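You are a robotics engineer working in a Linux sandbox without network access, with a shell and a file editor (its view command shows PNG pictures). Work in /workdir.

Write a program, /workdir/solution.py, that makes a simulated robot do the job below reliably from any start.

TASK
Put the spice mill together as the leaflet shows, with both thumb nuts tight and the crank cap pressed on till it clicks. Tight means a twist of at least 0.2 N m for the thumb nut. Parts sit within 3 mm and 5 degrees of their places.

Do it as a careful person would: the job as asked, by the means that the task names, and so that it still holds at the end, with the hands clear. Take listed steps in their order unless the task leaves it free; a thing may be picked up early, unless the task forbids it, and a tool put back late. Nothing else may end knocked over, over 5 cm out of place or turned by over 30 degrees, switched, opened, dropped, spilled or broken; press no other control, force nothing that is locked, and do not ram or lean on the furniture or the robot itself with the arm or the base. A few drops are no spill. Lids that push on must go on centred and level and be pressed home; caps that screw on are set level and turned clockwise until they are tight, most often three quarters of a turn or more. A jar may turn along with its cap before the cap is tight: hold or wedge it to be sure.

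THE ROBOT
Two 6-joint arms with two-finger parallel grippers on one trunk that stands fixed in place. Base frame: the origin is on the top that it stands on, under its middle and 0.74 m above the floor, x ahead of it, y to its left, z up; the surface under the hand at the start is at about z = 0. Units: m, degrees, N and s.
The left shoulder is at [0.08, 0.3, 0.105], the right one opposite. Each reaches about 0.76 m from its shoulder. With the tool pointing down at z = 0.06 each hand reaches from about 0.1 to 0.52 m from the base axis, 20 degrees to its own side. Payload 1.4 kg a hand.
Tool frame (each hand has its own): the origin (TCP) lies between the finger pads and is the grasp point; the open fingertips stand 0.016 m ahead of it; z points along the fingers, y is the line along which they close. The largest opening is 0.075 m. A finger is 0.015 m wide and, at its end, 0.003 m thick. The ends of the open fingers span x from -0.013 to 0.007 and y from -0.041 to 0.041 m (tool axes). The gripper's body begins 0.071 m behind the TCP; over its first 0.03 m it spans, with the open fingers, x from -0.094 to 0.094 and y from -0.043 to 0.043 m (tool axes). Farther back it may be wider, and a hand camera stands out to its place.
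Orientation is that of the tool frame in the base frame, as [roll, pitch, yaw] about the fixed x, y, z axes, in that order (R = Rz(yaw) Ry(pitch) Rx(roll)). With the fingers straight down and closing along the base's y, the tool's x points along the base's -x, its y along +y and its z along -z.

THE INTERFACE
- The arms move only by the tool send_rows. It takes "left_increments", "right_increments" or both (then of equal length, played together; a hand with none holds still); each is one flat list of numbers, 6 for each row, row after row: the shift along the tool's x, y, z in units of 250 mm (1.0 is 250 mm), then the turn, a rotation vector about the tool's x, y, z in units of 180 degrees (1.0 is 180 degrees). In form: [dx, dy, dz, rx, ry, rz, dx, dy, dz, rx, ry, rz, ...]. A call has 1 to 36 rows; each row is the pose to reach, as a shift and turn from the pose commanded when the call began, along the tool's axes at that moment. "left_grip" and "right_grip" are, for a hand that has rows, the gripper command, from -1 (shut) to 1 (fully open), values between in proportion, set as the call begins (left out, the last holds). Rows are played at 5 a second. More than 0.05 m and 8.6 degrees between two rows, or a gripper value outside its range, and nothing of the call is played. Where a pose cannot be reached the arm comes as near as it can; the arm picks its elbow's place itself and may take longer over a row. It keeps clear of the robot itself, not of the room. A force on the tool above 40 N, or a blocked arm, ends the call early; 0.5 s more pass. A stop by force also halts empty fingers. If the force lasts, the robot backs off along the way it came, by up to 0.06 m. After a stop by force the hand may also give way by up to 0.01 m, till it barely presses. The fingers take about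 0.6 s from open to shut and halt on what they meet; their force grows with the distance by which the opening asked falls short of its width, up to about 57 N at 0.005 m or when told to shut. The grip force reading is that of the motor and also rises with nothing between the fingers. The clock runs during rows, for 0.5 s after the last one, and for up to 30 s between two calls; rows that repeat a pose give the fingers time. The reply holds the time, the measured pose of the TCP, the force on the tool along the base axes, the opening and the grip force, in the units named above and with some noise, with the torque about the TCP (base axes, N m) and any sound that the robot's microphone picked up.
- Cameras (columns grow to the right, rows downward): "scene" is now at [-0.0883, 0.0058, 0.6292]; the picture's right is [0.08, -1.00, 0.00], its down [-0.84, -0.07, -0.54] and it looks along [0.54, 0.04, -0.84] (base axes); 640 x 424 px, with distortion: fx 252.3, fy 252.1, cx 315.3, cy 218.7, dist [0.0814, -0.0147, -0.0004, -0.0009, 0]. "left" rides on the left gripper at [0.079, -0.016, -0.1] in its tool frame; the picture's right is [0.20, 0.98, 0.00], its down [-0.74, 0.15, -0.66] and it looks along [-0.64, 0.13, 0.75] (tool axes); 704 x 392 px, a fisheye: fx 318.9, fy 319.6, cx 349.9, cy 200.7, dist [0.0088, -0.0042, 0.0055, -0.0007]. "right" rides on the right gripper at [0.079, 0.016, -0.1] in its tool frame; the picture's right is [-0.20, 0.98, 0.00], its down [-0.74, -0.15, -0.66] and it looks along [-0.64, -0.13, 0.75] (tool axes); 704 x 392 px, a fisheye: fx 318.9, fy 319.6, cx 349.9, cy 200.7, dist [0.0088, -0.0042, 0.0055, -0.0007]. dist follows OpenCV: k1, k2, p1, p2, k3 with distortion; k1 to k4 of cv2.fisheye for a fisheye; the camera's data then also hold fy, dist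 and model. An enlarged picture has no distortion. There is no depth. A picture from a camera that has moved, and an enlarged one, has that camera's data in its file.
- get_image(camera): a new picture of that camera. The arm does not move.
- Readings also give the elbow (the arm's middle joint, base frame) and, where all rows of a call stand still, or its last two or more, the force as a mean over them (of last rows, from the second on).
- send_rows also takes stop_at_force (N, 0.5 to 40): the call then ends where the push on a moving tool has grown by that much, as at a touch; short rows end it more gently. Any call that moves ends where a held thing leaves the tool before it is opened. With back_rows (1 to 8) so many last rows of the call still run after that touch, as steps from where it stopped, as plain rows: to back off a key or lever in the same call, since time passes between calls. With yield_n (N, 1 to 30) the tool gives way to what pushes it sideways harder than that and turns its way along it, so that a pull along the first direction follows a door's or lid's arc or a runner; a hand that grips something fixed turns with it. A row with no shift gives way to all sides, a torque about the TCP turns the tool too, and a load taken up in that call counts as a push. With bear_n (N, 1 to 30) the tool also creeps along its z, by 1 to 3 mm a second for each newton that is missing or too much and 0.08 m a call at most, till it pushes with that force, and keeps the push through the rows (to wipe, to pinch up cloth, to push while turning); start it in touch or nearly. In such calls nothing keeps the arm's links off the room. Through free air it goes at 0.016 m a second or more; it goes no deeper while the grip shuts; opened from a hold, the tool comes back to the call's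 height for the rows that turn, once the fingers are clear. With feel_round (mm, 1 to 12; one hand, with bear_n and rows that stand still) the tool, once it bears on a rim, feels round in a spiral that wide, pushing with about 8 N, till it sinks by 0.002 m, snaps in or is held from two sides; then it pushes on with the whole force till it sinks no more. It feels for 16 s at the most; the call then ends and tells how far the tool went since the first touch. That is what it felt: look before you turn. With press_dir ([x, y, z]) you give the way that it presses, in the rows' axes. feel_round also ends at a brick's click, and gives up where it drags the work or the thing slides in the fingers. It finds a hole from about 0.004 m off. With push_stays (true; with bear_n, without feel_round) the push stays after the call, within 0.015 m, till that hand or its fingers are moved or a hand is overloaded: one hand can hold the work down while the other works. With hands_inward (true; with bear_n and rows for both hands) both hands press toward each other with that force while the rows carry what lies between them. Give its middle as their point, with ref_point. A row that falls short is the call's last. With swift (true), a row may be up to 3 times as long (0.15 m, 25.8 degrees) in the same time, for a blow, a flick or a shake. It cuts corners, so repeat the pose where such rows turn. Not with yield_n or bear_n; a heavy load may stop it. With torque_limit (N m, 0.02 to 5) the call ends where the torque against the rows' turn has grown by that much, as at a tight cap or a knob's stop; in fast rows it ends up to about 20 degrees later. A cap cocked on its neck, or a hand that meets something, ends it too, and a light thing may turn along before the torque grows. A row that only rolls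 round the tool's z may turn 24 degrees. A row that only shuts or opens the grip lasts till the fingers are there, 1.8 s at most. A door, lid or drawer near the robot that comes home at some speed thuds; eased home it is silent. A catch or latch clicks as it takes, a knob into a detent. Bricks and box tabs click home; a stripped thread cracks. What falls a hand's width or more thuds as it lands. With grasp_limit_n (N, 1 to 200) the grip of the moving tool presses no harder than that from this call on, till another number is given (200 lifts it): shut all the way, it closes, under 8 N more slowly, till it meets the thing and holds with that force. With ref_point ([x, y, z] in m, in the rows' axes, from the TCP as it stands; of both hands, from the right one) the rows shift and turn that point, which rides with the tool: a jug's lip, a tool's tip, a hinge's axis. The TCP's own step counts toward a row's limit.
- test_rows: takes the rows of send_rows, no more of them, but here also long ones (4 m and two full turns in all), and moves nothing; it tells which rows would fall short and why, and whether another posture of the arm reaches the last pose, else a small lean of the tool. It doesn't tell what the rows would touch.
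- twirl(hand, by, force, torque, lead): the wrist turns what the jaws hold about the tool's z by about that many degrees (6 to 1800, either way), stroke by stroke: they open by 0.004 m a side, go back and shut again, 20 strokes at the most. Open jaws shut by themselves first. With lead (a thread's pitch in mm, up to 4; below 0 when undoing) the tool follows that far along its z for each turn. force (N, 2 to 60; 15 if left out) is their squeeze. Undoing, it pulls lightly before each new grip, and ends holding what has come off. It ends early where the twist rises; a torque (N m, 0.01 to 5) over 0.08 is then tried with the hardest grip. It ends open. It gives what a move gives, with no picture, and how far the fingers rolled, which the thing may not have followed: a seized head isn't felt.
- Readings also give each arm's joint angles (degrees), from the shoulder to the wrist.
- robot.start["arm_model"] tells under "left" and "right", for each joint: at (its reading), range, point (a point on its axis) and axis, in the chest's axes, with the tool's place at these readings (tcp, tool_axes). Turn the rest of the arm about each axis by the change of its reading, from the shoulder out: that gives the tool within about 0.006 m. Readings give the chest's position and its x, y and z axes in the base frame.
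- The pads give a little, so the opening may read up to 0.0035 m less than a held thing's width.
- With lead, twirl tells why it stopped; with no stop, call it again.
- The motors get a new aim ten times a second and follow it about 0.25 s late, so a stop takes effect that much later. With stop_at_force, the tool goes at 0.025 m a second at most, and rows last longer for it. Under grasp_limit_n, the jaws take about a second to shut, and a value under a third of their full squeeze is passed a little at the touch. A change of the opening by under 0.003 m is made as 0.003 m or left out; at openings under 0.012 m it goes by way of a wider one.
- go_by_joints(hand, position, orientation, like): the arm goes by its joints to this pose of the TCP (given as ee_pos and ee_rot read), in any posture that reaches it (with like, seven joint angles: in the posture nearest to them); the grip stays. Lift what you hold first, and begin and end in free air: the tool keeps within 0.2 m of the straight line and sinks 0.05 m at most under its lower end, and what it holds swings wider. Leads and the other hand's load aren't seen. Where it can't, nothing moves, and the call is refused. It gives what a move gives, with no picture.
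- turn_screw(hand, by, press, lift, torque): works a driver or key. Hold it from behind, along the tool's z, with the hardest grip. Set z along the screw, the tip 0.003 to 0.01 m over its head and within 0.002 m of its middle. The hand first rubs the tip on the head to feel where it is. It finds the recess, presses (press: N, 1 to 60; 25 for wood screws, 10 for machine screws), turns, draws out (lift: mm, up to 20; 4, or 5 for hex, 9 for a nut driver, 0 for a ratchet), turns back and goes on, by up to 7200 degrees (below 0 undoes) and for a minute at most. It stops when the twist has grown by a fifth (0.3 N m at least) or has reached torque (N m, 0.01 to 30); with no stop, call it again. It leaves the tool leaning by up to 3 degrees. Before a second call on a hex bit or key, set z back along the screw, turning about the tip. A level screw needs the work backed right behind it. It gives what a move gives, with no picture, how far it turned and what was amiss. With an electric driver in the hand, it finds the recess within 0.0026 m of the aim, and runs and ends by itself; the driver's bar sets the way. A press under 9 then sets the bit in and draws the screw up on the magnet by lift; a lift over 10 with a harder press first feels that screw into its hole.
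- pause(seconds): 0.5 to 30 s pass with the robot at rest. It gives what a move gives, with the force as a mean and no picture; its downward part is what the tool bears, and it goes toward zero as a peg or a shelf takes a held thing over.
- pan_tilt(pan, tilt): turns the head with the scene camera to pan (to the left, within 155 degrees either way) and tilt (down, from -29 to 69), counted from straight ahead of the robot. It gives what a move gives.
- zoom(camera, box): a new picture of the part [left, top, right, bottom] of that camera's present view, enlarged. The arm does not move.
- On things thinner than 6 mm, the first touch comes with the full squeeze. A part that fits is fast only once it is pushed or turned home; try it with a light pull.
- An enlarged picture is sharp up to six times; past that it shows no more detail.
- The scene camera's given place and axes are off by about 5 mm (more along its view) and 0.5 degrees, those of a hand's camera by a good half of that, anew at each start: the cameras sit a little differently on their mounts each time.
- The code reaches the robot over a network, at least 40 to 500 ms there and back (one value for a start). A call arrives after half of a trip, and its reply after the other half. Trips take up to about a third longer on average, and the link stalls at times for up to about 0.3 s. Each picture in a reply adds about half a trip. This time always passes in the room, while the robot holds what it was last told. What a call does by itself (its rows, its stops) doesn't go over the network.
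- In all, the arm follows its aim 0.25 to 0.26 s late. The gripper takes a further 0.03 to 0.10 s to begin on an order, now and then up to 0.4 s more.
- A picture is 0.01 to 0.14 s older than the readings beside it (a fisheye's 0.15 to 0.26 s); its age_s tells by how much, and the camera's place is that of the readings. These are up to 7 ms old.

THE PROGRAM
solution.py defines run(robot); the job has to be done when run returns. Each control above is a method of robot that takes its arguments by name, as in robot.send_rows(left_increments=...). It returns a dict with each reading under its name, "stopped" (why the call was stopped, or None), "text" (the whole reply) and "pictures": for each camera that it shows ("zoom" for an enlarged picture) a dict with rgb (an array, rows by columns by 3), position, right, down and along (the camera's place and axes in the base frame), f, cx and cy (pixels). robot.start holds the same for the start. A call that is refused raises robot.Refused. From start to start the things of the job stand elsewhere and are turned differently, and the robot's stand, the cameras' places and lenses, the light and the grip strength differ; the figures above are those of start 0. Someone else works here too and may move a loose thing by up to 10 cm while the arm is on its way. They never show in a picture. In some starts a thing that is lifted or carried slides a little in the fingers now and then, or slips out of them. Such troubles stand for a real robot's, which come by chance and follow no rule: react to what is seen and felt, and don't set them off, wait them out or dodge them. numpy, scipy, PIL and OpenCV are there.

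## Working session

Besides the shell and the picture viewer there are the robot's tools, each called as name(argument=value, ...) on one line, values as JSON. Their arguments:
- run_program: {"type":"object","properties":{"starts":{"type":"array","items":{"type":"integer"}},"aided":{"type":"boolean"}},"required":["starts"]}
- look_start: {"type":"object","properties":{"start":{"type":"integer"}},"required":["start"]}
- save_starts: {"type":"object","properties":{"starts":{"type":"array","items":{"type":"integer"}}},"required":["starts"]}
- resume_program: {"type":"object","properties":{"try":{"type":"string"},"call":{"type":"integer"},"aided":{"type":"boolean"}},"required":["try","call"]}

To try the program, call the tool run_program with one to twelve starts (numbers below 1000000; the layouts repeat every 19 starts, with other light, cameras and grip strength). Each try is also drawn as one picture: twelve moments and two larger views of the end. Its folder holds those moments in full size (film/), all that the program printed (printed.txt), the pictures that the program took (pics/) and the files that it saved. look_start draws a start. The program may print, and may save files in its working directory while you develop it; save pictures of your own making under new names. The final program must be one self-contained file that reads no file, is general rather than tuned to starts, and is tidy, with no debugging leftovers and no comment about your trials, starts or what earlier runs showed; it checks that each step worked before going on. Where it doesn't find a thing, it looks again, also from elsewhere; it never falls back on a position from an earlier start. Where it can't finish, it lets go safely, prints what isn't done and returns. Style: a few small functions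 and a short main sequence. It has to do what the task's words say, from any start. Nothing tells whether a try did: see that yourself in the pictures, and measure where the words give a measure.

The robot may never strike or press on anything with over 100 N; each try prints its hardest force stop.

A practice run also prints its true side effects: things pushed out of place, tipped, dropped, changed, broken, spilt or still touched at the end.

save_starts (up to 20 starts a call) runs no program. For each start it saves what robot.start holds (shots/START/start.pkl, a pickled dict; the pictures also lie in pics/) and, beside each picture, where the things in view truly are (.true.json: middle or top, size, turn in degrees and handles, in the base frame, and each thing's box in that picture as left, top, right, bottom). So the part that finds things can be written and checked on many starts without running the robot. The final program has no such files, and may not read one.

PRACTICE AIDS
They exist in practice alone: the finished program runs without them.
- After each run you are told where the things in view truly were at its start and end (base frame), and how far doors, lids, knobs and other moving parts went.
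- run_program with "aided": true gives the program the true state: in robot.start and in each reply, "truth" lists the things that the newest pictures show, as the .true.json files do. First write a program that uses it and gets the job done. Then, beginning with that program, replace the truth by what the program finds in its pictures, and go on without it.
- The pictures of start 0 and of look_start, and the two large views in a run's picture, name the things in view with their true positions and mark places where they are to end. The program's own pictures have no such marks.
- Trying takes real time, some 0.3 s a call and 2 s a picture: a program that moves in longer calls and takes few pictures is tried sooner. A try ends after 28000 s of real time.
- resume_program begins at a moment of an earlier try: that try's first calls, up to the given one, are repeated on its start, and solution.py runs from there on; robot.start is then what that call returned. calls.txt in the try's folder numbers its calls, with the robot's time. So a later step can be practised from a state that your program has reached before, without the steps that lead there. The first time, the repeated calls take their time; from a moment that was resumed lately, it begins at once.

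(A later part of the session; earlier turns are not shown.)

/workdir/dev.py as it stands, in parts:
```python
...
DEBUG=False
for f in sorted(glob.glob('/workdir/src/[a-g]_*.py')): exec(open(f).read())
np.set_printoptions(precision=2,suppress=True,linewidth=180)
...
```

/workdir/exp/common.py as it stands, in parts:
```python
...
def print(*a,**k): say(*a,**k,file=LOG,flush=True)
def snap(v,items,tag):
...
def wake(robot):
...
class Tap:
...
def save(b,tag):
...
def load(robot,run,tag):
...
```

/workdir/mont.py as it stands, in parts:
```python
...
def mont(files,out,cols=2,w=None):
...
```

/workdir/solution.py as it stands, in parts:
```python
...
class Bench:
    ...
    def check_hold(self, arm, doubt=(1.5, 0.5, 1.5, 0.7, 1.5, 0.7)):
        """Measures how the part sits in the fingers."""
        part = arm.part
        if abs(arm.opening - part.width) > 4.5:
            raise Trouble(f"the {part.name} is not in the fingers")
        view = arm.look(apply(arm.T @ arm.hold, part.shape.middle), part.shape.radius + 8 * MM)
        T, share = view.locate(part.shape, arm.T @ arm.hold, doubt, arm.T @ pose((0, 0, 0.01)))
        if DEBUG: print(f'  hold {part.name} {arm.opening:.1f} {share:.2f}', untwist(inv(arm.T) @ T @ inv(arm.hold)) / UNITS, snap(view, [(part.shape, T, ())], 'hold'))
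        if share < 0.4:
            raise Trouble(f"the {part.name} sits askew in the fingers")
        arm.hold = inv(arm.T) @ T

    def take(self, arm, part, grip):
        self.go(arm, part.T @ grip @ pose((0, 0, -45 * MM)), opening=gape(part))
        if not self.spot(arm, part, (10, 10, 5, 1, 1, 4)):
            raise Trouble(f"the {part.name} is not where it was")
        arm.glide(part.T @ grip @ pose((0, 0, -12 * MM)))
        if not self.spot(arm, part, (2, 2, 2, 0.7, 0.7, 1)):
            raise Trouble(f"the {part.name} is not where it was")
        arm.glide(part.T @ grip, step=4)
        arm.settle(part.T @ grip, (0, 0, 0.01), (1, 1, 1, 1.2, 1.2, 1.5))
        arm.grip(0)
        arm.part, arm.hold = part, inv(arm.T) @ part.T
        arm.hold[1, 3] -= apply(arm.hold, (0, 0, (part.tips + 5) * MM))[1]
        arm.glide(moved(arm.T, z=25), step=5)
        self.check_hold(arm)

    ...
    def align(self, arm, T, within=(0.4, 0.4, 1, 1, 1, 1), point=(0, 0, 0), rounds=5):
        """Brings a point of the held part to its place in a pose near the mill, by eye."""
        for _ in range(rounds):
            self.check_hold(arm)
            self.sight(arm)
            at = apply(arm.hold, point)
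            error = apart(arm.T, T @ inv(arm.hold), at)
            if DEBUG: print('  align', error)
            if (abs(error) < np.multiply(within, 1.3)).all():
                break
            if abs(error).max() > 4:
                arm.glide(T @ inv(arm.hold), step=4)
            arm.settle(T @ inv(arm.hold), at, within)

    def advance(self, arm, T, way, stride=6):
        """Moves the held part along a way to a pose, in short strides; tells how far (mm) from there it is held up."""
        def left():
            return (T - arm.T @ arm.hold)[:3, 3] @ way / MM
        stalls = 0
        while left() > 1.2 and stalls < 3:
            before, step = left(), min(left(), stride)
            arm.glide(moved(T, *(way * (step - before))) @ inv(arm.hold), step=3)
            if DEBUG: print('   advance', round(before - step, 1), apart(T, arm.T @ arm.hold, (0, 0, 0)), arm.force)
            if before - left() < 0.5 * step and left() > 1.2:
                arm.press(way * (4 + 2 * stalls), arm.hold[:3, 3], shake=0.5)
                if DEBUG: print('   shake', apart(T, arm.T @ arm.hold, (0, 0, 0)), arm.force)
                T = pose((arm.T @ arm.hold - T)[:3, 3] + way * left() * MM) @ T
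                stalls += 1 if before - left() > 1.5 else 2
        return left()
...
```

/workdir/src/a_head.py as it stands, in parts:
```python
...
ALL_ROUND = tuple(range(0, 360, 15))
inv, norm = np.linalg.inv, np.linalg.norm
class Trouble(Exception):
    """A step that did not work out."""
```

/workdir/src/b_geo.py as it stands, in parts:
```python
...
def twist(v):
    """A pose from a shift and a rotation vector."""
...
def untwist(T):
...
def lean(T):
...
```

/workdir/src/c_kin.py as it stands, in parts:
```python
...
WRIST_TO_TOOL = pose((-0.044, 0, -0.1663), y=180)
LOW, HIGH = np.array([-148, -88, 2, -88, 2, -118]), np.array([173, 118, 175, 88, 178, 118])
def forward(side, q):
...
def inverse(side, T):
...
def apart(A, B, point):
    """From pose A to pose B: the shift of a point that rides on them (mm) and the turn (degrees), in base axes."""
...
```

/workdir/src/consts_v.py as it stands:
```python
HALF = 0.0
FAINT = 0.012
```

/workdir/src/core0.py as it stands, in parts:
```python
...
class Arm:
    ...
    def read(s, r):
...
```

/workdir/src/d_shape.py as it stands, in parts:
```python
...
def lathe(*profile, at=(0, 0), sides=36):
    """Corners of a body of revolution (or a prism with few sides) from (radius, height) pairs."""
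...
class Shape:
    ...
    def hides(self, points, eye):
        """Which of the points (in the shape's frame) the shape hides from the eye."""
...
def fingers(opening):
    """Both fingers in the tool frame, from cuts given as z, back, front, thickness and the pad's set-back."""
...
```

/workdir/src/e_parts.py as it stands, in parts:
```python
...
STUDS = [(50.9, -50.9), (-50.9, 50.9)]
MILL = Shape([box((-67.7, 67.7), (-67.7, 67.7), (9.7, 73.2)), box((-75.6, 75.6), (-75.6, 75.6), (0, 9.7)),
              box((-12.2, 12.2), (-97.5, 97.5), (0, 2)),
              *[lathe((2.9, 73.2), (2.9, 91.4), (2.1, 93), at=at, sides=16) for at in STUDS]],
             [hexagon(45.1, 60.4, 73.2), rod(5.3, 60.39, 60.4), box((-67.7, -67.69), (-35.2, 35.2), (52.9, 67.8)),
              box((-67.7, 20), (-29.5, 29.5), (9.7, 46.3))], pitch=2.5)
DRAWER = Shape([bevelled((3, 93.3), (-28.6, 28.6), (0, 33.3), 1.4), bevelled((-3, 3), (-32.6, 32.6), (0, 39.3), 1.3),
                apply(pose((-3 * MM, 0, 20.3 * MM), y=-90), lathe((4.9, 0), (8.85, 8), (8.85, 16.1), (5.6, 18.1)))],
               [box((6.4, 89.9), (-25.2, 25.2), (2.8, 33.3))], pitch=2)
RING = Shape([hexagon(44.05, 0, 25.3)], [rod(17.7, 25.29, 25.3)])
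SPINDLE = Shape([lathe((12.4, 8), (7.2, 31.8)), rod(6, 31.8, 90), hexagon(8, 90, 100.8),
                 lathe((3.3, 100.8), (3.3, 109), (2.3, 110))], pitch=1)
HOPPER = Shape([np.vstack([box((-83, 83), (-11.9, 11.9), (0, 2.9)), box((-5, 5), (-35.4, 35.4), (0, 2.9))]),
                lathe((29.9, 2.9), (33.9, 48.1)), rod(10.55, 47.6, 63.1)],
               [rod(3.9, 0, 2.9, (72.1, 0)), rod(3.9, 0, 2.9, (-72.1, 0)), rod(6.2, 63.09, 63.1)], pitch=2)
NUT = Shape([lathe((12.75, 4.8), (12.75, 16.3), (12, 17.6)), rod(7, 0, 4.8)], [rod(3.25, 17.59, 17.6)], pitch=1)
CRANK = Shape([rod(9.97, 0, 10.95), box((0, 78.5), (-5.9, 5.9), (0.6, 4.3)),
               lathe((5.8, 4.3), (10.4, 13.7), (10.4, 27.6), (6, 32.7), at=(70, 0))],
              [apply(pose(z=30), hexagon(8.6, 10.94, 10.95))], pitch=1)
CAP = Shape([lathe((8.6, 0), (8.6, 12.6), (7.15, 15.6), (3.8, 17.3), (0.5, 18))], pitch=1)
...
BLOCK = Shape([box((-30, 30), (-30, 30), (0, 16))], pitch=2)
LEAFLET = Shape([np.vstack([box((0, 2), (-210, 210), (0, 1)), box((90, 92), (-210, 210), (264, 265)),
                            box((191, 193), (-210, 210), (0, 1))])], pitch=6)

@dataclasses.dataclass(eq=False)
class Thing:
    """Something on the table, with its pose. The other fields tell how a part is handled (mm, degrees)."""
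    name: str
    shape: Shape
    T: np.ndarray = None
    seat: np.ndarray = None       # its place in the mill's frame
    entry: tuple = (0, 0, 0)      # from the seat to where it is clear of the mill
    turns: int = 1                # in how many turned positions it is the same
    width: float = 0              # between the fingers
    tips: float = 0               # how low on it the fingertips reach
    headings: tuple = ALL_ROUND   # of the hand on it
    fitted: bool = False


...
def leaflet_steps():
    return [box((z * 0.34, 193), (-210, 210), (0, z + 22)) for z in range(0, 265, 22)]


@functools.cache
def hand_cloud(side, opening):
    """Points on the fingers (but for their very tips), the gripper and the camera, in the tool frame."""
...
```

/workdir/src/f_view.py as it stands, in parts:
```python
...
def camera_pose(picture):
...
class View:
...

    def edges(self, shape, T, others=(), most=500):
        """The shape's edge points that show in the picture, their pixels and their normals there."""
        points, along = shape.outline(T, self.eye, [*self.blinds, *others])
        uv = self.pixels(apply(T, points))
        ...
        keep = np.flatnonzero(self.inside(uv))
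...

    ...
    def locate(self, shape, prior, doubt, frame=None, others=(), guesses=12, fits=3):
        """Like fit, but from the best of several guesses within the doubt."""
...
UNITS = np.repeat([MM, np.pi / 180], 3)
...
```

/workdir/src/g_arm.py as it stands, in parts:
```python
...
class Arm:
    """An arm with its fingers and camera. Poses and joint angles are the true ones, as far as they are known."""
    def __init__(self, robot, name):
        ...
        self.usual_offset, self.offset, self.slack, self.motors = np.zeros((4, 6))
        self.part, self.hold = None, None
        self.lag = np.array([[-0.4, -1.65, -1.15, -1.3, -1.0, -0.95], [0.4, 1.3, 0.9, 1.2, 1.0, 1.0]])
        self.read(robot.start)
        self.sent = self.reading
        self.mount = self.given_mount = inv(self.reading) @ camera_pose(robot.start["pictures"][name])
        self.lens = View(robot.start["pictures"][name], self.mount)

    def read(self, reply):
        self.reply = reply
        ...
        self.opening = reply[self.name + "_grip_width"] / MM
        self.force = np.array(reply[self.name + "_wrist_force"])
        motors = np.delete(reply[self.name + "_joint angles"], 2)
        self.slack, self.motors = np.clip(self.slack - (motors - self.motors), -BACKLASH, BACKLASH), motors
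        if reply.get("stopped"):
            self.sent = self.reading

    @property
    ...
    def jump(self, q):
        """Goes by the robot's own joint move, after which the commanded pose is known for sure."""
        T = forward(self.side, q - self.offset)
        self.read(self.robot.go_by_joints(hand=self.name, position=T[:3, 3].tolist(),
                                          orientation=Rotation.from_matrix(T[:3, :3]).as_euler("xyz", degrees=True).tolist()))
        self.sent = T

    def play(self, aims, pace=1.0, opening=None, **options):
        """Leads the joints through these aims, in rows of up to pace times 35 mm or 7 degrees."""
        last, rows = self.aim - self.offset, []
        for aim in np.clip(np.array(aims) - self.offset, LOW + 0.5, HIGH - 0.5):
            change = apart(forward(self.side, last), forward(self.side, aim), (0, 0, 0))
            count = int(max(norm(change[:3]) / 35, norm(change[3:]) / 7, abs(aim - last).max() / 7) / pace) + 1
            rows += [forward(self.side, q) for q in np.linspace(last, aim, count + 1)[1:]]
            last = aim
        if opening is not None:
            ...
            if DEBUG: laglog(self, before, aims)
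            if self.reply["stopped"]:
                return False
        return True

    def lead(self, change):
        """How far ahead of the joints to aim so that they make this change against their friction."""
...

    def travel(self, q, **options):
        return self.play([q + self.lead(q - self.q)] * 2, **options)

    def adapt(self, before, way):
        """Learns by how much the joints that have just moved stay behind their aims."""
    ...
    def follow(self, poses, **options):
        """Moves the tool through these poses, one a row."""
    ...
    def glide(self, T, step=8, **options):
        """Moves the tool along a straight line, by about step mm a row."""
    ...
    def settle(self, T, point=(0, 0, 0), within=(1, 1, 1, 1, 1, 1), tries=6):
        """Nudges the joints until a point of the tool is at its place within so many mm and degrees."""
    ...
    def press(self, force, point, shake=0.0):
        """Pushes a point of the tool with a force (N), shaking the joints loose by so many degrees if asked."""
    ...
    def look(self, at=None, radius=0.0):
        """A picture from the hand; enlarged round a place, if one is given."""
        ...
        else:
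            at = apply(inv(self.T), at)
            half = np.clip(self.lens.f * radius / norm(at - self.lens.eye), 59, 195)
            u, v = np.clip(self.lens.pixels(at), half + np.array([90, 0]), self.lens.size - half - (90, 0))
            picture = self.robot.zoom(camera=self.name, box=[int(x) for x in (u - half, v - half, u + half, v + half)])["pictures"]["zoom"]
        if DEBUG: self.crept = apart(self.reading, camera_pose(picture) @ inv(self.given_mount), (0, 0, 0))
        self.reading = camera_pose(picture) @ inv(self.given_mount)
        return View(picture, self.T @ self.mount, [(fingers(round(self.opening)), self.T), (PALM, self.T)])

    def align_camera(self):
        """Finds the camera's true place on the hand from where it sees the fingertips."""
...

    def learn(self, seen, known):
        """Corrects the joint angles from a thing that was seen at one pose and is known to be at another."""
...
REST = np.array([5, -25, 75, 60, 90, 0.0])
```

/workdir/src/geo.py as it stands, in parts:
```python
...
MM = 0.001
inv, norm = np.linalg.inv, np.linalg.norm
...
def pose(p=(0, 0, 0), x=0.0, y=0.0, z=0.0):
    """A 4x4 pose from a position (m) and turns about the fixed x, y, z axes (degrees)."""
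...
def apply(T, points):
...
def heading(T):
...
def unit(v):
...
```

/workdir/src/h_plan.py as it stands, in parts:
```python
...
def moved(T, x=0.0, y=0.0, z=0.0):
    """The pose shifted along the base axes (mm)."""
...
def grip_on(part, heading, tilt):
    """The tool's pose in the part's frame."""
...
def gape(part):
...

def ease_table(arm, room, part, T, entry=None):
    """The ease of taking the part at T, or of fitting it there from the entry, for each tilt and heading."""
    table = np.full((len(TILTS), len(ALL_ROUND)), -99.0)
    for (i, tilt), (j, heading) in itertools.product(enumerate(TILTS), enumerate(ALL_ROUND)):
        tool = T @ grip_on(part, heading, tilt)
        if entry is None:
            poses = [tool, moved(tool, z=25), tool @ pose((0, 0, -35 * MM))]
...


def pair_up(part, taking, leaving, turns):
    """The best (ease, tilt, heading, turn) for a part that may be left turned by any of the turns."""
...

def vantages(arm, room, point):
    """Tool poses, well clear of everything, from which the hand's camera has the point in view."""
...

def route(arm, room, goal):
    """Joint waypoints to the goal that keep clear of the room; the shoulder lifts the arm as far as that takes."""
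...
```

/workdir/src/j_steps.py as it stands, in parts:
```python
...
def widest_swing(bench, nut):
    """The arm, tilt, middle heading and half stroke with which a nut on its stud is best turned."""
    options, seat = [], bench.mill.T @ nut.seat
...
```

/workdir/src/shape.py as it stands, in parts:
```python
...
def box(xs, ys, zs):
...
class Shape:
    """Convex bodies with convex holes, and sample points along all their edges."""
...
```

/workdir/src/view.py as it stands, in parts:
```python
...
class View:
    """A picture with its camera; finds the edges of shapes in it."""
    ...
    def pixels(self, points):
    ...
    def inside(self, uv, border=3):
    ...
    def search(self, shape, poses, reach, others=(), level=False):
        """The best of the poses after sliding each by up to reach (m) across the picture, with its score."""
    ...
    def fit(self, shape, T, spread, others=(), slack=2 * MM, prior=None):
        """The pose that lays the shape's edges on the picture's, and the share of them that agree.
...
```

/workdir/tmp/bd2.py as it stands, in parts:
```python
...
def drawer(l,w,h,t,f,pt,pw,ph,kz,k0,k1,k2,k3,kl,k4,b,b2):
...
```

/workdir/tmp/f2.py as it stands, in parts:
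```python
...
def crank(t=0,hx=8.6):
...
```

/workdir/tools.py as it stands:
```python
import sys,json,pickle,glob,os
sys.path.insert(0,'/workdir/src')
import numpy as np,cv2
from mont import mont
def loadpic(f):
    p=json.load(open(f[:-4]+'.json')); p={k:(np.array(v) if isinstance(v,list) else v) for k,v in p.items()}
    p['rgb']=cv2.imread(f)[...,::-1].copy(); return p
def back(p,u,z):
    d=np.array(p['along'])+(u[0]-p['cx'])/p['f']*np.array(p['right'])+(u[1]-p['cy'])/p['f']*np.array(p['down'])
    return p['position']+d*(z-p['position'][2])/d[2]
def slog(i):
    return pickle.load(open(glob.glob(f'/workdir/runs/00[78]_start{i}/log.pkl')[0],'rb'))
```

```bash
cd /workdir && python3 - <<'EOF'
s=open('src/e_parts.py').read()
a=s.index('LEAFLET = '); b=s.index('@dataclasses')
s=s[:a]+'''PANELS = [((-200, 200), (14, 285)), ((-200, 0), (14, 106)), ((-100, 100), (106, 285)), ((0, 200), (106, 196)), ((-200, 0), (196, 285))]
LEAFLET = Shape([apply(pose(y=32), box((0, 0.5), (-210, 210), (0, 313)))],
                [apply(pose(y=32), box((-0.01, 0), *panel)) for panel in PANELS], pitch=5)


'''+s[b:]
s=s.replace('return [box((z * 0.34, 193), (-210, 210), (0, z + 22)) for z in range(0, 265, 22)]','return [box((z * 0.62 - 8, 200), (-215, 215), (0, z + 22)) for z in range(0, 265, 22)]')
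open('src/e_parts.py','w').write(s)
EOF
cat > src/fa_survey.py <<'EOF'
# ---------------------------------------------------------------- finding things on the table

CELL = 2 * MM
TABLE = np.stack([*np.mgrid[0:0.72:CELL, -0.62:0.62:CELL], np.zeros((360, 620))], -1)


def cover(shape, T, eye, margin=0):
    """The cells of the table that a shape hides from the eye, and a margin of cells round them."""
    mask = np.zeros(TABLE.shape[:2], np.uint8)
    for corners in shape.pieces:
        rays = apply(T, corners) - eye
        cells = (eye - TABLE[0, 0] + rays * eye[2] / np.maximum(-rays[:, 2:], 0.02))[:, 1::-1] / CELL
        cv2.fillConvexPoly(mask, cv2.convexHull(cells.round().astype(np.int32)), 1)
    return cv2.dilate(mask, np.ones((2 * margin + 1,) * 2)) > 0


def open_table(view, known, margin):
    """The cells of the table that show in the view beside the known shapes."""
    cells = view.inside(view.pixels(TABLE)) & (unit(TABLE - view.eye) @ view.T[:3, 2] > 0.4)
    for shape, T in (*known, *view.blinds):
        cells &= ~cover(shape, T, view.eye, margin)
    return cells


def tints(view, cells):
    """Which of these cells look warm (wood, brass) and which dark (steel) against the bare table."""
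    tone = np.log(cv2.remap(view.rgb, view.pixels(TABLE).astype(np.float32), None, cv2.INTER_LINEAR) + 8.0)
    tone -= np.median(tone[cells], axis=0)
    light = np.where(cells, tone.mean(2), 0).astype(np.float32)
    light -= cv2.morphologyEx(light, cv2.MORPH_CLOSE, np.ones((41, 41)))
    warm = cells & (tone[..., 0] - tone[..., 2] > 0.4)
    return {"warm": warm, "dark": cells & (light < -0.55) & ~warm}


def blobs(mask):
    """The patches of a mask, largest first."""
    count, labels, stats, _ = cv2.connectedComponentsWithStats(cv2.morphologyEx(mask.astype(np.uint8), cv2.MORPH_OPEN, np.ones((3, 3))))
    return [labels == k for k in np.argsort(-stats[:, 4]) if k > 0 and stats[k, 4] >= 16]


def recognise(view, thing, spot, others, yaws=None):
    """The best pose of a thing that stands on the table in line with a spot, and how well it fits there."""
    shape = thing.shape
    middle = spot + (view.eye - spot) * shape.middle[2] / view.eye[2]
    yaws = np.arange(0, 360 / thing.turns, 7.5 if thing.turns < 6 else 15) if yaws is None else yaws
    poses = [pose(middle * (1, 1, 0), z=yaw) @ pose(shape.middle * (-1, -1, 0)) for yaw in yaws]
    starts = view.search(shape, poses, 0.5 * shape.radius / MM + 8, others, level=True)[:4]
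    return max((view.fit(shape, T, T, (5, 5, 0, 0, 0, 5), T @ pose(shape.middle), others) for T in starts), key=lambda found: found[1])
EOF
cat > tmp/s1.py <<'EOF'
import sys; sys.path.insert(0,'/workdir')
from dev import *
class Fake:
    def __init__(s,i):
        L=slog(i); s.src=[L[0]['pictures']['scene']]+[r['pictures']['zoom'] for r in sorted(L[1:],key=lambda r:r['pictures']['zoom']['f'])]; s.src=[View(p,camera_pose(p)) for p in s.src]; s.n=0
        s.truth={}
        for r in L:
            for x in r.get('truth',[]): s.truth[x['name']+str(x['centre'])]=x
    def __call__(s,at=None,radius=0):
        if at is None: return s.src[0]
        s.n+=1; w=s.src[0]; d=unit(at-w.eye); r=unit(np.cross(w.T[:3,1],d)); T=pose(w.eye); T[:3,:3]=np.array([r,np.cross(d,r),d]).T
        f=min(1800,212*norm(at-w.eye)/radius); v,u=np.mgrid[0:424,0:424]; P=apply(T,np.stack([(u-212)/f,(v-212)/f,u*0+1.],-1)); im=np.zeros((424,424,3),np.uint8)
        for x in s.src:
            uv=x.pixels(P); m=x.inside(uv); 
            if m.any(): im[m]=cv2.remap(x.rgb,uv.astype(np.float32),None,cv2.INTER_CUBIC)[m]
        return View(dict(rgb=im,f=f,cx=212,cy=212),T)
if __name__=='__main__':
  ims=[]
  for i in range(19):
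    t0=time.time(); F=Fake(i); v=F(); cells=open_table(v,[],0); t=tints(v,cells)
    B=blobs(t['warm']); mill=Thing('mill',MILL)
    res=[recognise(v,mill,TABLE[b].mean(0),[],range(-60,61,6)) for b in B[:3]]; T,q=max(res,key=lambda r:r[1])
    z=F(apply(T,MILL.middle),.14); T2,q2=z.locate(MILL,T,(5,5,0,0,0,2))
    P=[T2@pose((.17,y,0),z=a) for y in (.1,.3) for a in range(-21,22,3)]
    S=v.search(LEAFLET,P,130,[(MILL,T2)],level=True)[:5]; R=[v.fit(LEAFLET,S_,S_,(10,10,3,.5,.5,3),S_,[(MILL,T2)],4) for S_ in S]; L,ql=max(R,key=lambda r:r[1])
    print(i,np.round([r[1] for r in res],2),T[:2,3]*1000,round(heading(T),1),round(q2,2),T2[:2,3]*1000,round(heading(T2),1),'leaf',round(ql,2),apply(L,(.108,0,0))[:2]*1000,round(heading(L)-90),[(x['centre'][:2],x['yaw']) for x in F.truth.values() if x['name']=='leaflet'],round(time.time()-t0,1))
    cells=open_table(v,[(MILL,T2),(LEAFLET,L)],3); t=tints(v,cells); im=cv2.remap(v.rgb[...,::-1].copy(),v.pixels(TABLE).astype(np.float32),None,cv2.INTER_LINEAR); im[~cells]//=2; im[t['warm']]=(0,0,255); im[t['dark']]=(255,0,0); ims.append(im[::-1,::-1].copy())
  mont(ims,'tmp/a.png',4,400)
EOF
sed -i 's/\[a-g\]_\*.py/[a-g]*_*.py/' dev.py; rm -f src/consts_v.py src/core0.py src/geo.py src/shape.py src/view.py; rm -f tmp/a.png; python3 tmp/s1.py
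```

```text
0 [0.82 0.31 0.36] [327.57 181.66] -0.2 0.73 [326.19 180.1 ] -0.5 leaf 0.7 [583.48 455.02] -102 [] 2.8
1 [0.8  0.28 0.22] [332.32 -61.32] 0.0 0.89 [331.63 -62.1 ] -0.1 leaf 0.78 [633.34 183.26] -90 [] 2.9
2 [0.79 0.28 0.22] [ 332.46 -114.73] 0.3 0.71 [ 331.94 -115.2 ] 0.6 leaf 0.54 [629.85  88.99] -90 [] 2.4
3 [0.35 0.77 0.2 ] [315.81 -15.78] 0.5 0.69 [315.56 -17.43] 0.6 leaf 0.68 [568.64 187.76] -96 [] 2.6
4 [0.83 0.33 0.21] [323.08 -23.92] -0.0 0.87 [322.68 -24.85] -0.0 leaf 0.75 [624.7  176.47] -90 [] 2.6
5 [0.8  0.37 0.34] [334.83  29.49] -0.3 0.73 [333.49  28.98] -0.2 leaf 0.65 [625.19 258.71] -90 [] 2.6
6 [0.8  0.29 0.37] [329.45  28.53] 0.5 0.75 [328.6   27.91] 0.5 leaf 0.68 [604.12 246.07] -93 [] 2.5
7 [0.79 0.39 0.26] [358.89 183.81] -44.7 0.7 [358.41 182.7 ] -44.7 leaf 0.71 [718.2  121.27] -134 [] 2.5
8 [0.83 0.33 0.22] [317.67 -59.16] -0.1 0.87 [317.67 -59.97] -0.1 leaf 0.81 [602.48 221.  ] -89 [] 2.5
9 [0.78 0.29 0.33] [327.09 173.06] 0.3 0.64 [326.56 171.52] -0.1 leaf 0.72 [573.56 358.36] -95 [] 2.6
10 [0.38 0.38 0.79] [272.23  27.6 ] 0.0 0.82 [271.72  26.88] -0.1 leaf 0.69 [544.73 292.03] -87 [] 2.6
11 [0.84 0.34 0.36] [327.11 -16.56] 0.3 0.88 [326.3  -17.66] 0.1 leaf 0.73 [546.47 295.03] -92 [] 2.3
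12 [0.8  0.39 0.33] [332.29 -28.81] -0.2 0.78 [331.81 -29.56] -0.2 leaf 0.79 [590.61 289.38] -92 [] 2.5
13 [0.82 0.31 0.23] [322.86 -18.42] 0.2 0.88 [321.8  -19.67] 0.1 leaf 0.71 [611.79 179.83] -92 [] 2.5
14 [0.82 0.31 0.24] [321.92 -59.62] 0.1 0.77 [321.95 -60.78] -0.0 leaf 0.76 [598.17 199.57] -91 [] 2.5
15 [0.81 0.33 0.25] [326.64 -65.88] 0.0 0.63 [325.24 -67.48] -0.4 leaf 0.76 [604.21 215.51] -96 [] 2.3
16 [0.81 0.25 0.24] [328.05 -60.72] 0.4 0.89 [327.26 -61.83] 0.4 leaf 0.74 [607.4 219.2] -95 [] 2.5
17 [0.82 0.32 0.36] [325.54 181.93] 0.4 0.82 [324.9  180.66] -0.1 leaf 0.78 [578.5  463.75] -85 [] 2.3
18 [0.39 0.26 0.35] [380.54 -91.59] -35.3 0.22 [380.2  -93.52] -35.8 leaf 0.33 [615.56 131.65] -103 [] 2.3
```

View /workdir/tmp/a.png

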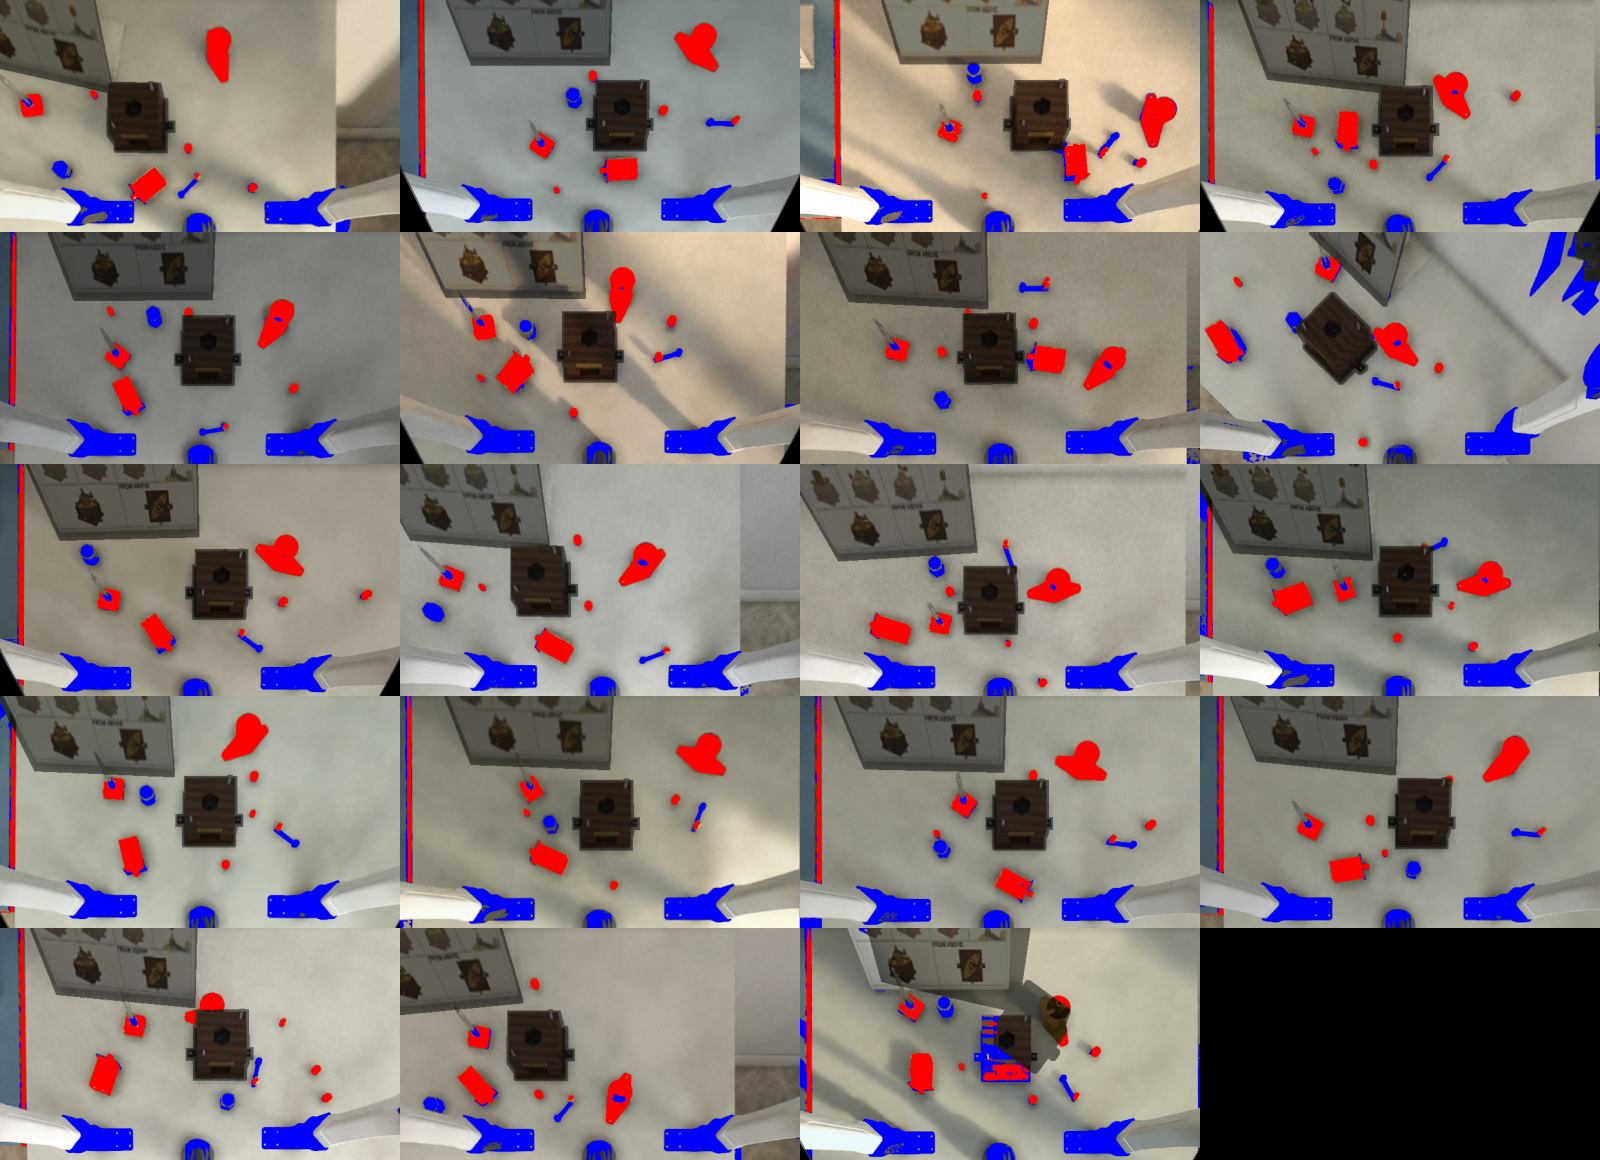

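```bash
cd /workdir && cat > tmp/g7.py <<'EOF'
import sys; sys.path.insert(0,'/workdir')
from dev import *
p=loadpic('runs/024_start3/pics/012_scene.png'); v=View(p,camera_pose(p)); print(v.eye,v.f,p['cy'],[slog(i)[0]['pictures']['scene']['position'] for i in (0,1,4,7)])
def bk(u,z=0): return least_squares(lambda x:v.pixels(np.r_[x,z])-(np.array(u)+.5)/2.2+.5,[.1,0]).x*1000
for u in ((692,725),(630,795),(755,795),(467,690),(462,770),(210,775),(917,686),(1170,765)): print(u,bk(u))
for u in ((650,742),(735,742),(650,835)): print(u,bk(u,.02))
# any hand view showing the pole
import glob
best=[]
for f in glob.glob('runs/0[012]*/pics/*_[lr]*t.png'):
    q=loadpic(f); w=View.__new__(View); w.data=q; w.T=camera_pose(q); w.f=q['f']; w.size=np.array(q['rgb'].shape[1::-1]); P=np.array([(0,0,0.),(-.05,0,.2)]); uv=w.pixels(P)
    if w.inside(uv,20).all() and (apply(inv(w.T),P)[:,2]>.05).all(): best.append((abs(w.T[1,3]),f))
best.sort(); print(len(best),best[-3:]); ims=[]
for _,f in best[-2:]:
    q=loadpic(f); w=View(q,camera_pose(q)); im=q['rgb'][...,::-1].copy()
    for x,c in ((-.1,(0,0,255)),(-.05,(0,255,0)),(0,(255,0,0)),(.05,(0,255,255))):
        for z in np.arange(0,.4,.02): cv2.circle(im,tuple(int(a) for a in w.pixels(np.array((x,0,z)))),2,c,-1)
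    ims.append(im)
if ims: mont(ims,'tmp/a.png',2)
EOF
rm -f tmp/a.png; python3 tmp/g7.py
```

```text
[-0.09 -0.    0.63] 316.5 218.7 [array([-0.09, -0.  ,  0.63]), array([-0.09,  0.  ,  0.63]), array([-0.09,  0.  ,  0.63]), array([-0.09, -0.  ,  0.63])]
(692, 725) [54.47  1.69]
(630, 795) [ 0.11 52.47]
(755, 795) [ -0.03 -49.98]
(467, 690) [ 85.86 200.73]
(462, 770) [ 20.65 192.73]
(210, 775) [ 22.02 393.63]
(917, 686) [  88.83 -198.02]
(1170, 765) [  28.48 -390.3 ]
(650, 742) [36.6  36.36]
(735, 742) [ 36.51 -33.93]
(650, 835) [-30.45  33.92]
7 [(np.float64(0.1511), 'runs/021_start3/pics/032_right.png'), (np.float64(0.1513), 'runs/024_start3/pics/032_right.png'), (np.float64(0.2499), 'runs/020_start5/pics/096_right.png')]
```

View /workdir/tmp/a.png

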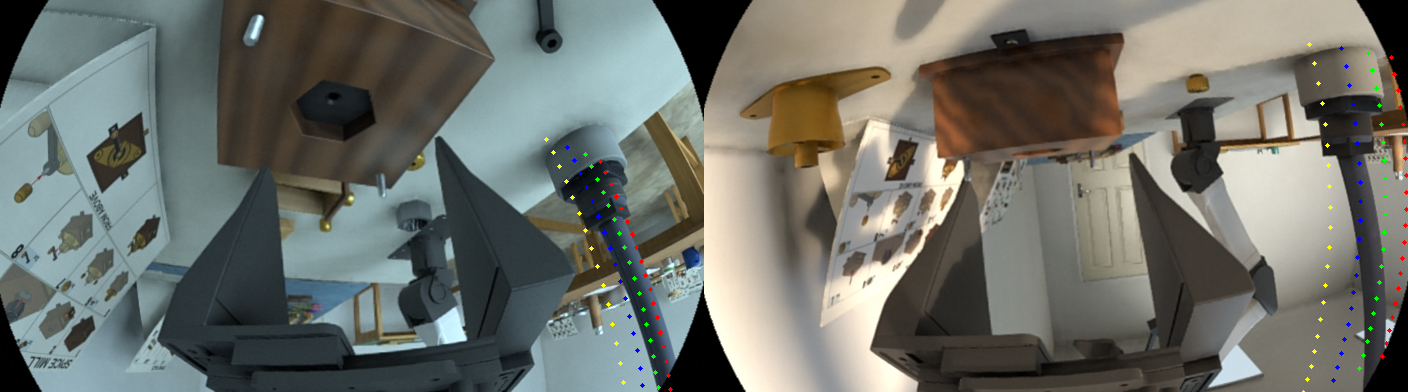

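```bash
cd /workdir && python3 - <<'EOF'
# ---- parts
s=open('src/e_parts.py').read()
a=s.index('@dataclasses')
s=s[:a].rstrip()+'''
ROBOT = Shape([box((-50, 50), (-50, 50), (0, 65)), box((-35, 35), (-35, 35), (65, 125)), box((-50, 18), (-20, 20), (125, 300)),
               box((-110, -10), (-25, 25), (300, 600)),
               *[box(xs, (y - half, y + half), (0, z)) for y in (300, -300) for xs, half, z in (((15, 92), 105, 8), ((10, 118), 48, 150))]],
              pitch=50)
TIP = Shape(SPINDLE.pieces[2:], pitch=0.5)


@dataclasses.dataclass(eq=False)
class Thing:
    """Something on the table, with its pose. The other fields tell how a part is handled (mm, degrees)."""
    name: str
    shape: Shape
    turns: int = 1                # in how many turned positions it is the same
    warm: bool = True             # of wood or brass
    seat: np.ndarray = None       # its place in the mill's frame
    entry: tuple = (0, 0, 0)      # from the seat to where it is clear of the mill
    width: float = 0              # between the fingers
    tips: float = 0               # how low on it the fingertips reach
    headings: tuple = ALL_ROUND   # of the hand on it
    swing: int = 0                # how far the hand must be free to turn to either side at the seat
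    T: np.ndarray = None
    fitted: bool = False


def new_parts():
    def seat(x, y, z, turn=0):
        return pose(np.array([x, y, z]) * MM, z=turn)
    return [Thing("drawer", DRAWER, 1, True, seat(-105.7, 0, 9.7), (-65, 0, 0), 65, 9, (0, 180)),
            Thing("ring burr", RING, 6, False, seat(0, 0, 60.2), (0, 0, 13), 44, 15.5, ALL_ROUND[::4]),
            Thing("spindle", SPINDLE, 24, False, seat(0, 0, 52), (0, 0, 34), 12, 66),
            Thing("hopper", HOPPER, 2, True, seat(0, 0, 73.2, -45), (0, 0, 90), 21, 50),
            *[Thing("thumb nut", NUT, 24, True, seat(*at, 76.1), (0, 0, 18), 26, 4.5) for at in STUDS],
            Thing("crank", CRANK, 1, False, seat(0, 0, 142.3, -90), (0, 0, 20), 20, 2, (0, 15, 165, 180, 195, 345), 30),
            Thing("crank cap", CAP, 24, True, seat(0, 0, 153.4), (0, 0, 9), 17, 2)]


class Room:
    """What a hand must keep clear of, as boxes round convex pieces that are given with their poses."""

    def __init__(self, pieces):
        self.frames = np.array([inv(T @ pose((c.min(0) + c.max(0)) / 2))[:3] for T, c in pieces], np.float32)
        self.halves = np.array([np.ptp(c, axis=0) / 2 for _, c in pieces], np.float32)

    def gap(self, T, points):
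        """The least distance (mm) from the boxes to points given in the frame T."""
        frames = self.frames @ T.astype(np.float32)
        outside = np.maximum(abs(frames[..., :3] @ points.T.astype(np.float32) + frames[..., 3:]) - self.halves[..., None], 0)
        return float(np.sqrt((outside ** 2).sum(1).min())) / MM


def solid(thing):
    """The pieces of a thing for a Room; the leaning leaflet as steps."""
    steps = [box((z * 0.62 - 8, 200), (-215, 215), (0, z + 22)) for z in range(0, 265, 22)]
    return [(thing.T, corners) for corners in (steps if thing.shape is LEAFLET else thing.shape.pieces)]


'''+s[s.index('@functools.cache\ndef hand_cloud'):]
s=s.replace('TIP = Shape(SPINDLE.pieces[2:], pitch=0.5)\n','''TIP = Shape(SPINDLE.pieces[2:], pitch=0.5)
TOP, WALL = box((-900, 900), (-900, 900), (-99, 0)), box((395, 500), (-900, 900), (0, 900))
HAND, DRAWER_LANE = box((-95, 96), (-50, 50), (-260, 16)), box((-222, -75), (-64, 64), (0, 50))
''')
open('src/e_parts.py','w').write(s)

# ---- view: zoom box
s=open('src/f_view.py').read()
s=s.replace('''    def edges(self, shape''','''    def box_round(self, point, radius, border=0):
        """A square of the picture that holds a ball, for an enlarged picture."""
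        half = np.clip(self.f * radius / norm(point - self.eye), self.size[0] / 12, self.size[1] / 2 - 1)
        u, v = np.clip(self.pixels(point), half + np.array([border, 0]), self.size - half - (border, 0))
        return [int(x) for x in (u - half, v - half, u + half, v + half)]

    def edges(self, shape''')
open('src/f_view.py','w').write(s)

# ---- arm
s=open('src/g_arm.py').read()
s=s.replace('''        self.part, self.hold = None, None
''','''        self.part, self.hold, self.resting = None, None, False
''')
s=s.replace('''        self.sent = self.reading
        self.mount =''','''        self.sent, self.sure = self.reading, False
        self.mount =''')
s=s.replace('''        if reply.get("stopped"):
            self.sent = self.reading
''','''        self.stopped = reply.get("stopped") or next((key for key in reply if "out of reach" in key), None)
        if self.stopped:
            self.sent, self.sure = self.reading, False
''')
s=s.replace('''        self.read(self.robot.go_by_joints(hand=self.name, position=T[:3, 3].tolist(),
                                          orientation=Rotation.from_matrix(T[:3, :3]).as_euler("xyz", degrees=True).tolist()))
        self.sent = T
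''','''        self.sent, self.sure = T, True
        self.read(self.robot.go_by_joints(hand=self.name, position=T[:3, 3].tolist(), like=np.insert(q, 2, 0).tolist(),
                                          orientation=Rotation.from_matrix(T[:3, :3]).as_euler("xyz", degrees=True).tolist()))
''')
s=s.replace('''    def play(self, aims, pace=1.0, opening=None, **options):
        """Leads the joints through these aims, in rows of up to pace times 35 mm or 7 degrees."""
        last, rows = self.aim - self.offset, []
        for aim in np.clip(np.array(aims) - self.offset, LOW + 0.5, HIGH - 0.5):
            change = apart(forward(self.side, last), forward(self.side, aim), (0, 0, 0))
            count = int(max(norm(change[:3]) / 35, norm(change[3:]) / 7, abs(aim - last).max() / 7) / pace) + 1
            rows += [forward(self.side, q) for q in np.linspace(last, aim, count + 1)[1:]]
''','''    def play(self, aims, opening=None, **options):
        """Leads the joints through these aims, in rows of up to 40 mm or 8 degrees; tells whether all were played."""
        last, rows = self.aim - self.offset, []
        for aim in np.clip(np.array(aims) - self.offset, LOW + 0.5, HIGH - 0.5):
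            fifths = [forward(self.side, q) for q in np.linspace(last, aim, 6)]
            rates = np.array([apart(a, b, (0, 0, 0)) for a, b in zip(fifths, fifths[1:])]) * 5
            count = int(max(norm(rates[:, :3], axis=1).max() / 40, norm(rates[:, 3:], axis=1).max() / 8, abs(aim - last).max() / 9)) + 1
            rows += [forward(self.side, q) for q in np.linspace(last, aim, count + 1)[1:]]
''')
s=s.replace('if self.reply["stopped"]:\n                return False','if self.stopped:\n                return False')
s=s.replace('''    def travel(self, q, **options):
        return self.play([q + self.lead(q - self.q)] * 2, **options)

''','''    def travel(self, waypoints, **options):
        """Moves through joint waypoints, pausing at each so that no corner is cut."""
        points = [self.q, *waypoints]
        aims = [b + self.lead(b - a) for a, b in zip(points, points[1:]) if abs(b - a).max() > 0.1 for _ in range(2)]
        if not self.play(aims or [self.aim], **options):
            raise Trouble(f"the {self.name} arm was stopped on its way: {self.stopped}")

''')
s=s.replace('''            at = apply(inv(self.T), at)
            half = np.clip(self.lens.f * radius / norm(at - self.lens.eye), 59, 195)
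            u, v = np.clip(self.lens.pixels(at), half + np.array([90, 0]), self.lens.size - half - (90, 0))
            picture = self.robot.zoom(camera=self.name, box=[int(x) for x in (u - half, v - half, u + half, v + half)])["pictures"]["zoom"]
        if DEBUG: self.crept = apart(self.reading, camera_pose(picture) @ inv(self.given_mount), (0, 0, 0))
''','''            square = self.lens.box_round(apply(inv(self.T), at), radius, border=90)
            picture = self.robot.zoom(camera=self.name, box=square)["pictures"]["zoom"]
''')
s=s.replace('''        self.force = np.array(reply[self.name + "_wrist_force"])
''','''        self.force, self.torque = np.array(reply[self.name + "_wrist_force"]), np.array(reply[self.name + "_wrist_torque"])
''')
s=s.replace('''    def align_camera(self):''','''    def wake(self):
        """Lifts the hand out of the scene camera's way and checks its own camera."""
        self.play([[self.q[0], 0, 88, 75, 90, 0]], opening=75)
        self.travel([REST])
        self.jump(REST)
        self.align_camera()
        self.resting = True

    def align_camera(self):''')
open('src/g_arm.py','w').write(s)

# ---- plan
s=open('src/h_plan.py').read()
a=s.index('def pair_up'); b=s.index('def vantages')
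s=s[:a]+'''def with_swing(table, degrees):
    """The ease table for a hand that must also be free to turn so far to either side."""
    return np.min([np.roll(table, k, axis=1) for k in range(-degrees // 15, degrees // 15 + 1)], axis=0)


def pair_up(part, taking, leaving, turns):
    """The best (ease, tilt, heading, turn) for a part that may be left turned by any of the turns."""
    options = [(min(a, b) + 0.1 * abs(a - b), tilt, heading, turn)
               for i, tilt in enumerate(TILTS) for heading in part.headings for turn in turns
               for a, b in [(taking[i, heading // 15], leaving[i, (heading + turn) // 15 % 24])]]
    return max(options)


'''+s[b:s.index('def route')]+'''def raised(arm, q):
    """The posture q, and others above it that the arm can take."""
    bent = [q - (0, shoulder, elbow, 0, 0, 0) for shoulder, elbow in ((8, 0), (16, 0), (28, 0), (0, 20), (15, 20), (20, 45))]
    upright = [inverse(arm.side, moved(forward(arm.side, q), z=z)) for z in (60, 120)]

    def sound(p):
        wrist = pose(z=arm.side * p[0])[:2, :2] @ ((forward(arm.side, p) @ inv(WRIST_TO_TOOL))[:2, 3] - (0.06, 0.3 * arm.side))
        return wrist[0] > 0.07 and (p - arm.offset > LOW + 3).all() and (p - arm.offset < HIGH - 3).all()
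    return [q] + [p for p in bent + upright if sound(p)]


def route(arm, room, goal):
    """Joint waypoints to the goal that keep clear of the room; the hand rises as far as that takes."""
    cloud, start = arm.cloud(), arm.q
    ends = [min(25, 0.7 * room.gap(forward(arm.side, q), cloud)) for q in (start, goal)]

    @functools.cache
    def margin(a, b):
        path = np.linspace(a, b, int(abs(np.subtract(b, a)).max() / 2.5) + 2)
        needs = np.min([end + 2.5 * abs(path - q).max(1) for end, q in zip(ends, (start, goal))], axis=0).clip(0, 25)
        return min(room.gap(forward(arm.side, q), cloud) - need for q, need in zip(path, needs))
    ways = [np.array([start, up, over, goal]) for up in raised(arm, start) for over in raised(arm, goal)]
    ways.sort(key=lambda way: abs(np.diff(way, axis=0)).max(1).sum() + abs(way[1] - start).max() + abs(way[2] - goal).max())
    best = (-np.inf, None)
    for way in ways:
        legs = list(map(tuple, way))
        least = min(margin(*legs[:2]), margin(*legs[2:]))
        least = min(least, margin(*legs[1:3])) if least > best[0] else least
        if least > best[0]:
            best = least, way[1:]
        if least >= 0:
            break
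    if DEBUG and best[0] < 0: print('route margin', best[0])
    return best[1]


'''
open('src/h_plan.py','w').write(s)
EOF
cat > src/fa_survey.py <<'EOF'
# ---------------------------------------------------------------- telling things from the table

CELL = 2 * MM
TABLE = np.stack([*np.mgrid[0:360, -310:310] * CELL, np.zeros((360, 620))], -1)


def cover(shape, T, eye, margin=0):
    """The cells of the table that a shape hides from the eye, and a margin of cells round them."""
    mask = np.zeros(TABLE.shape[:2], np.uint8)
    for corners in shape.pieces:
        rays = apply(T, corners) - eye
        cells = (eye - TABLE[0, 0] + rays * eye[2] / np.maximum(-rays[:, 2:], 0.02))[:, 1::-1] / CELL
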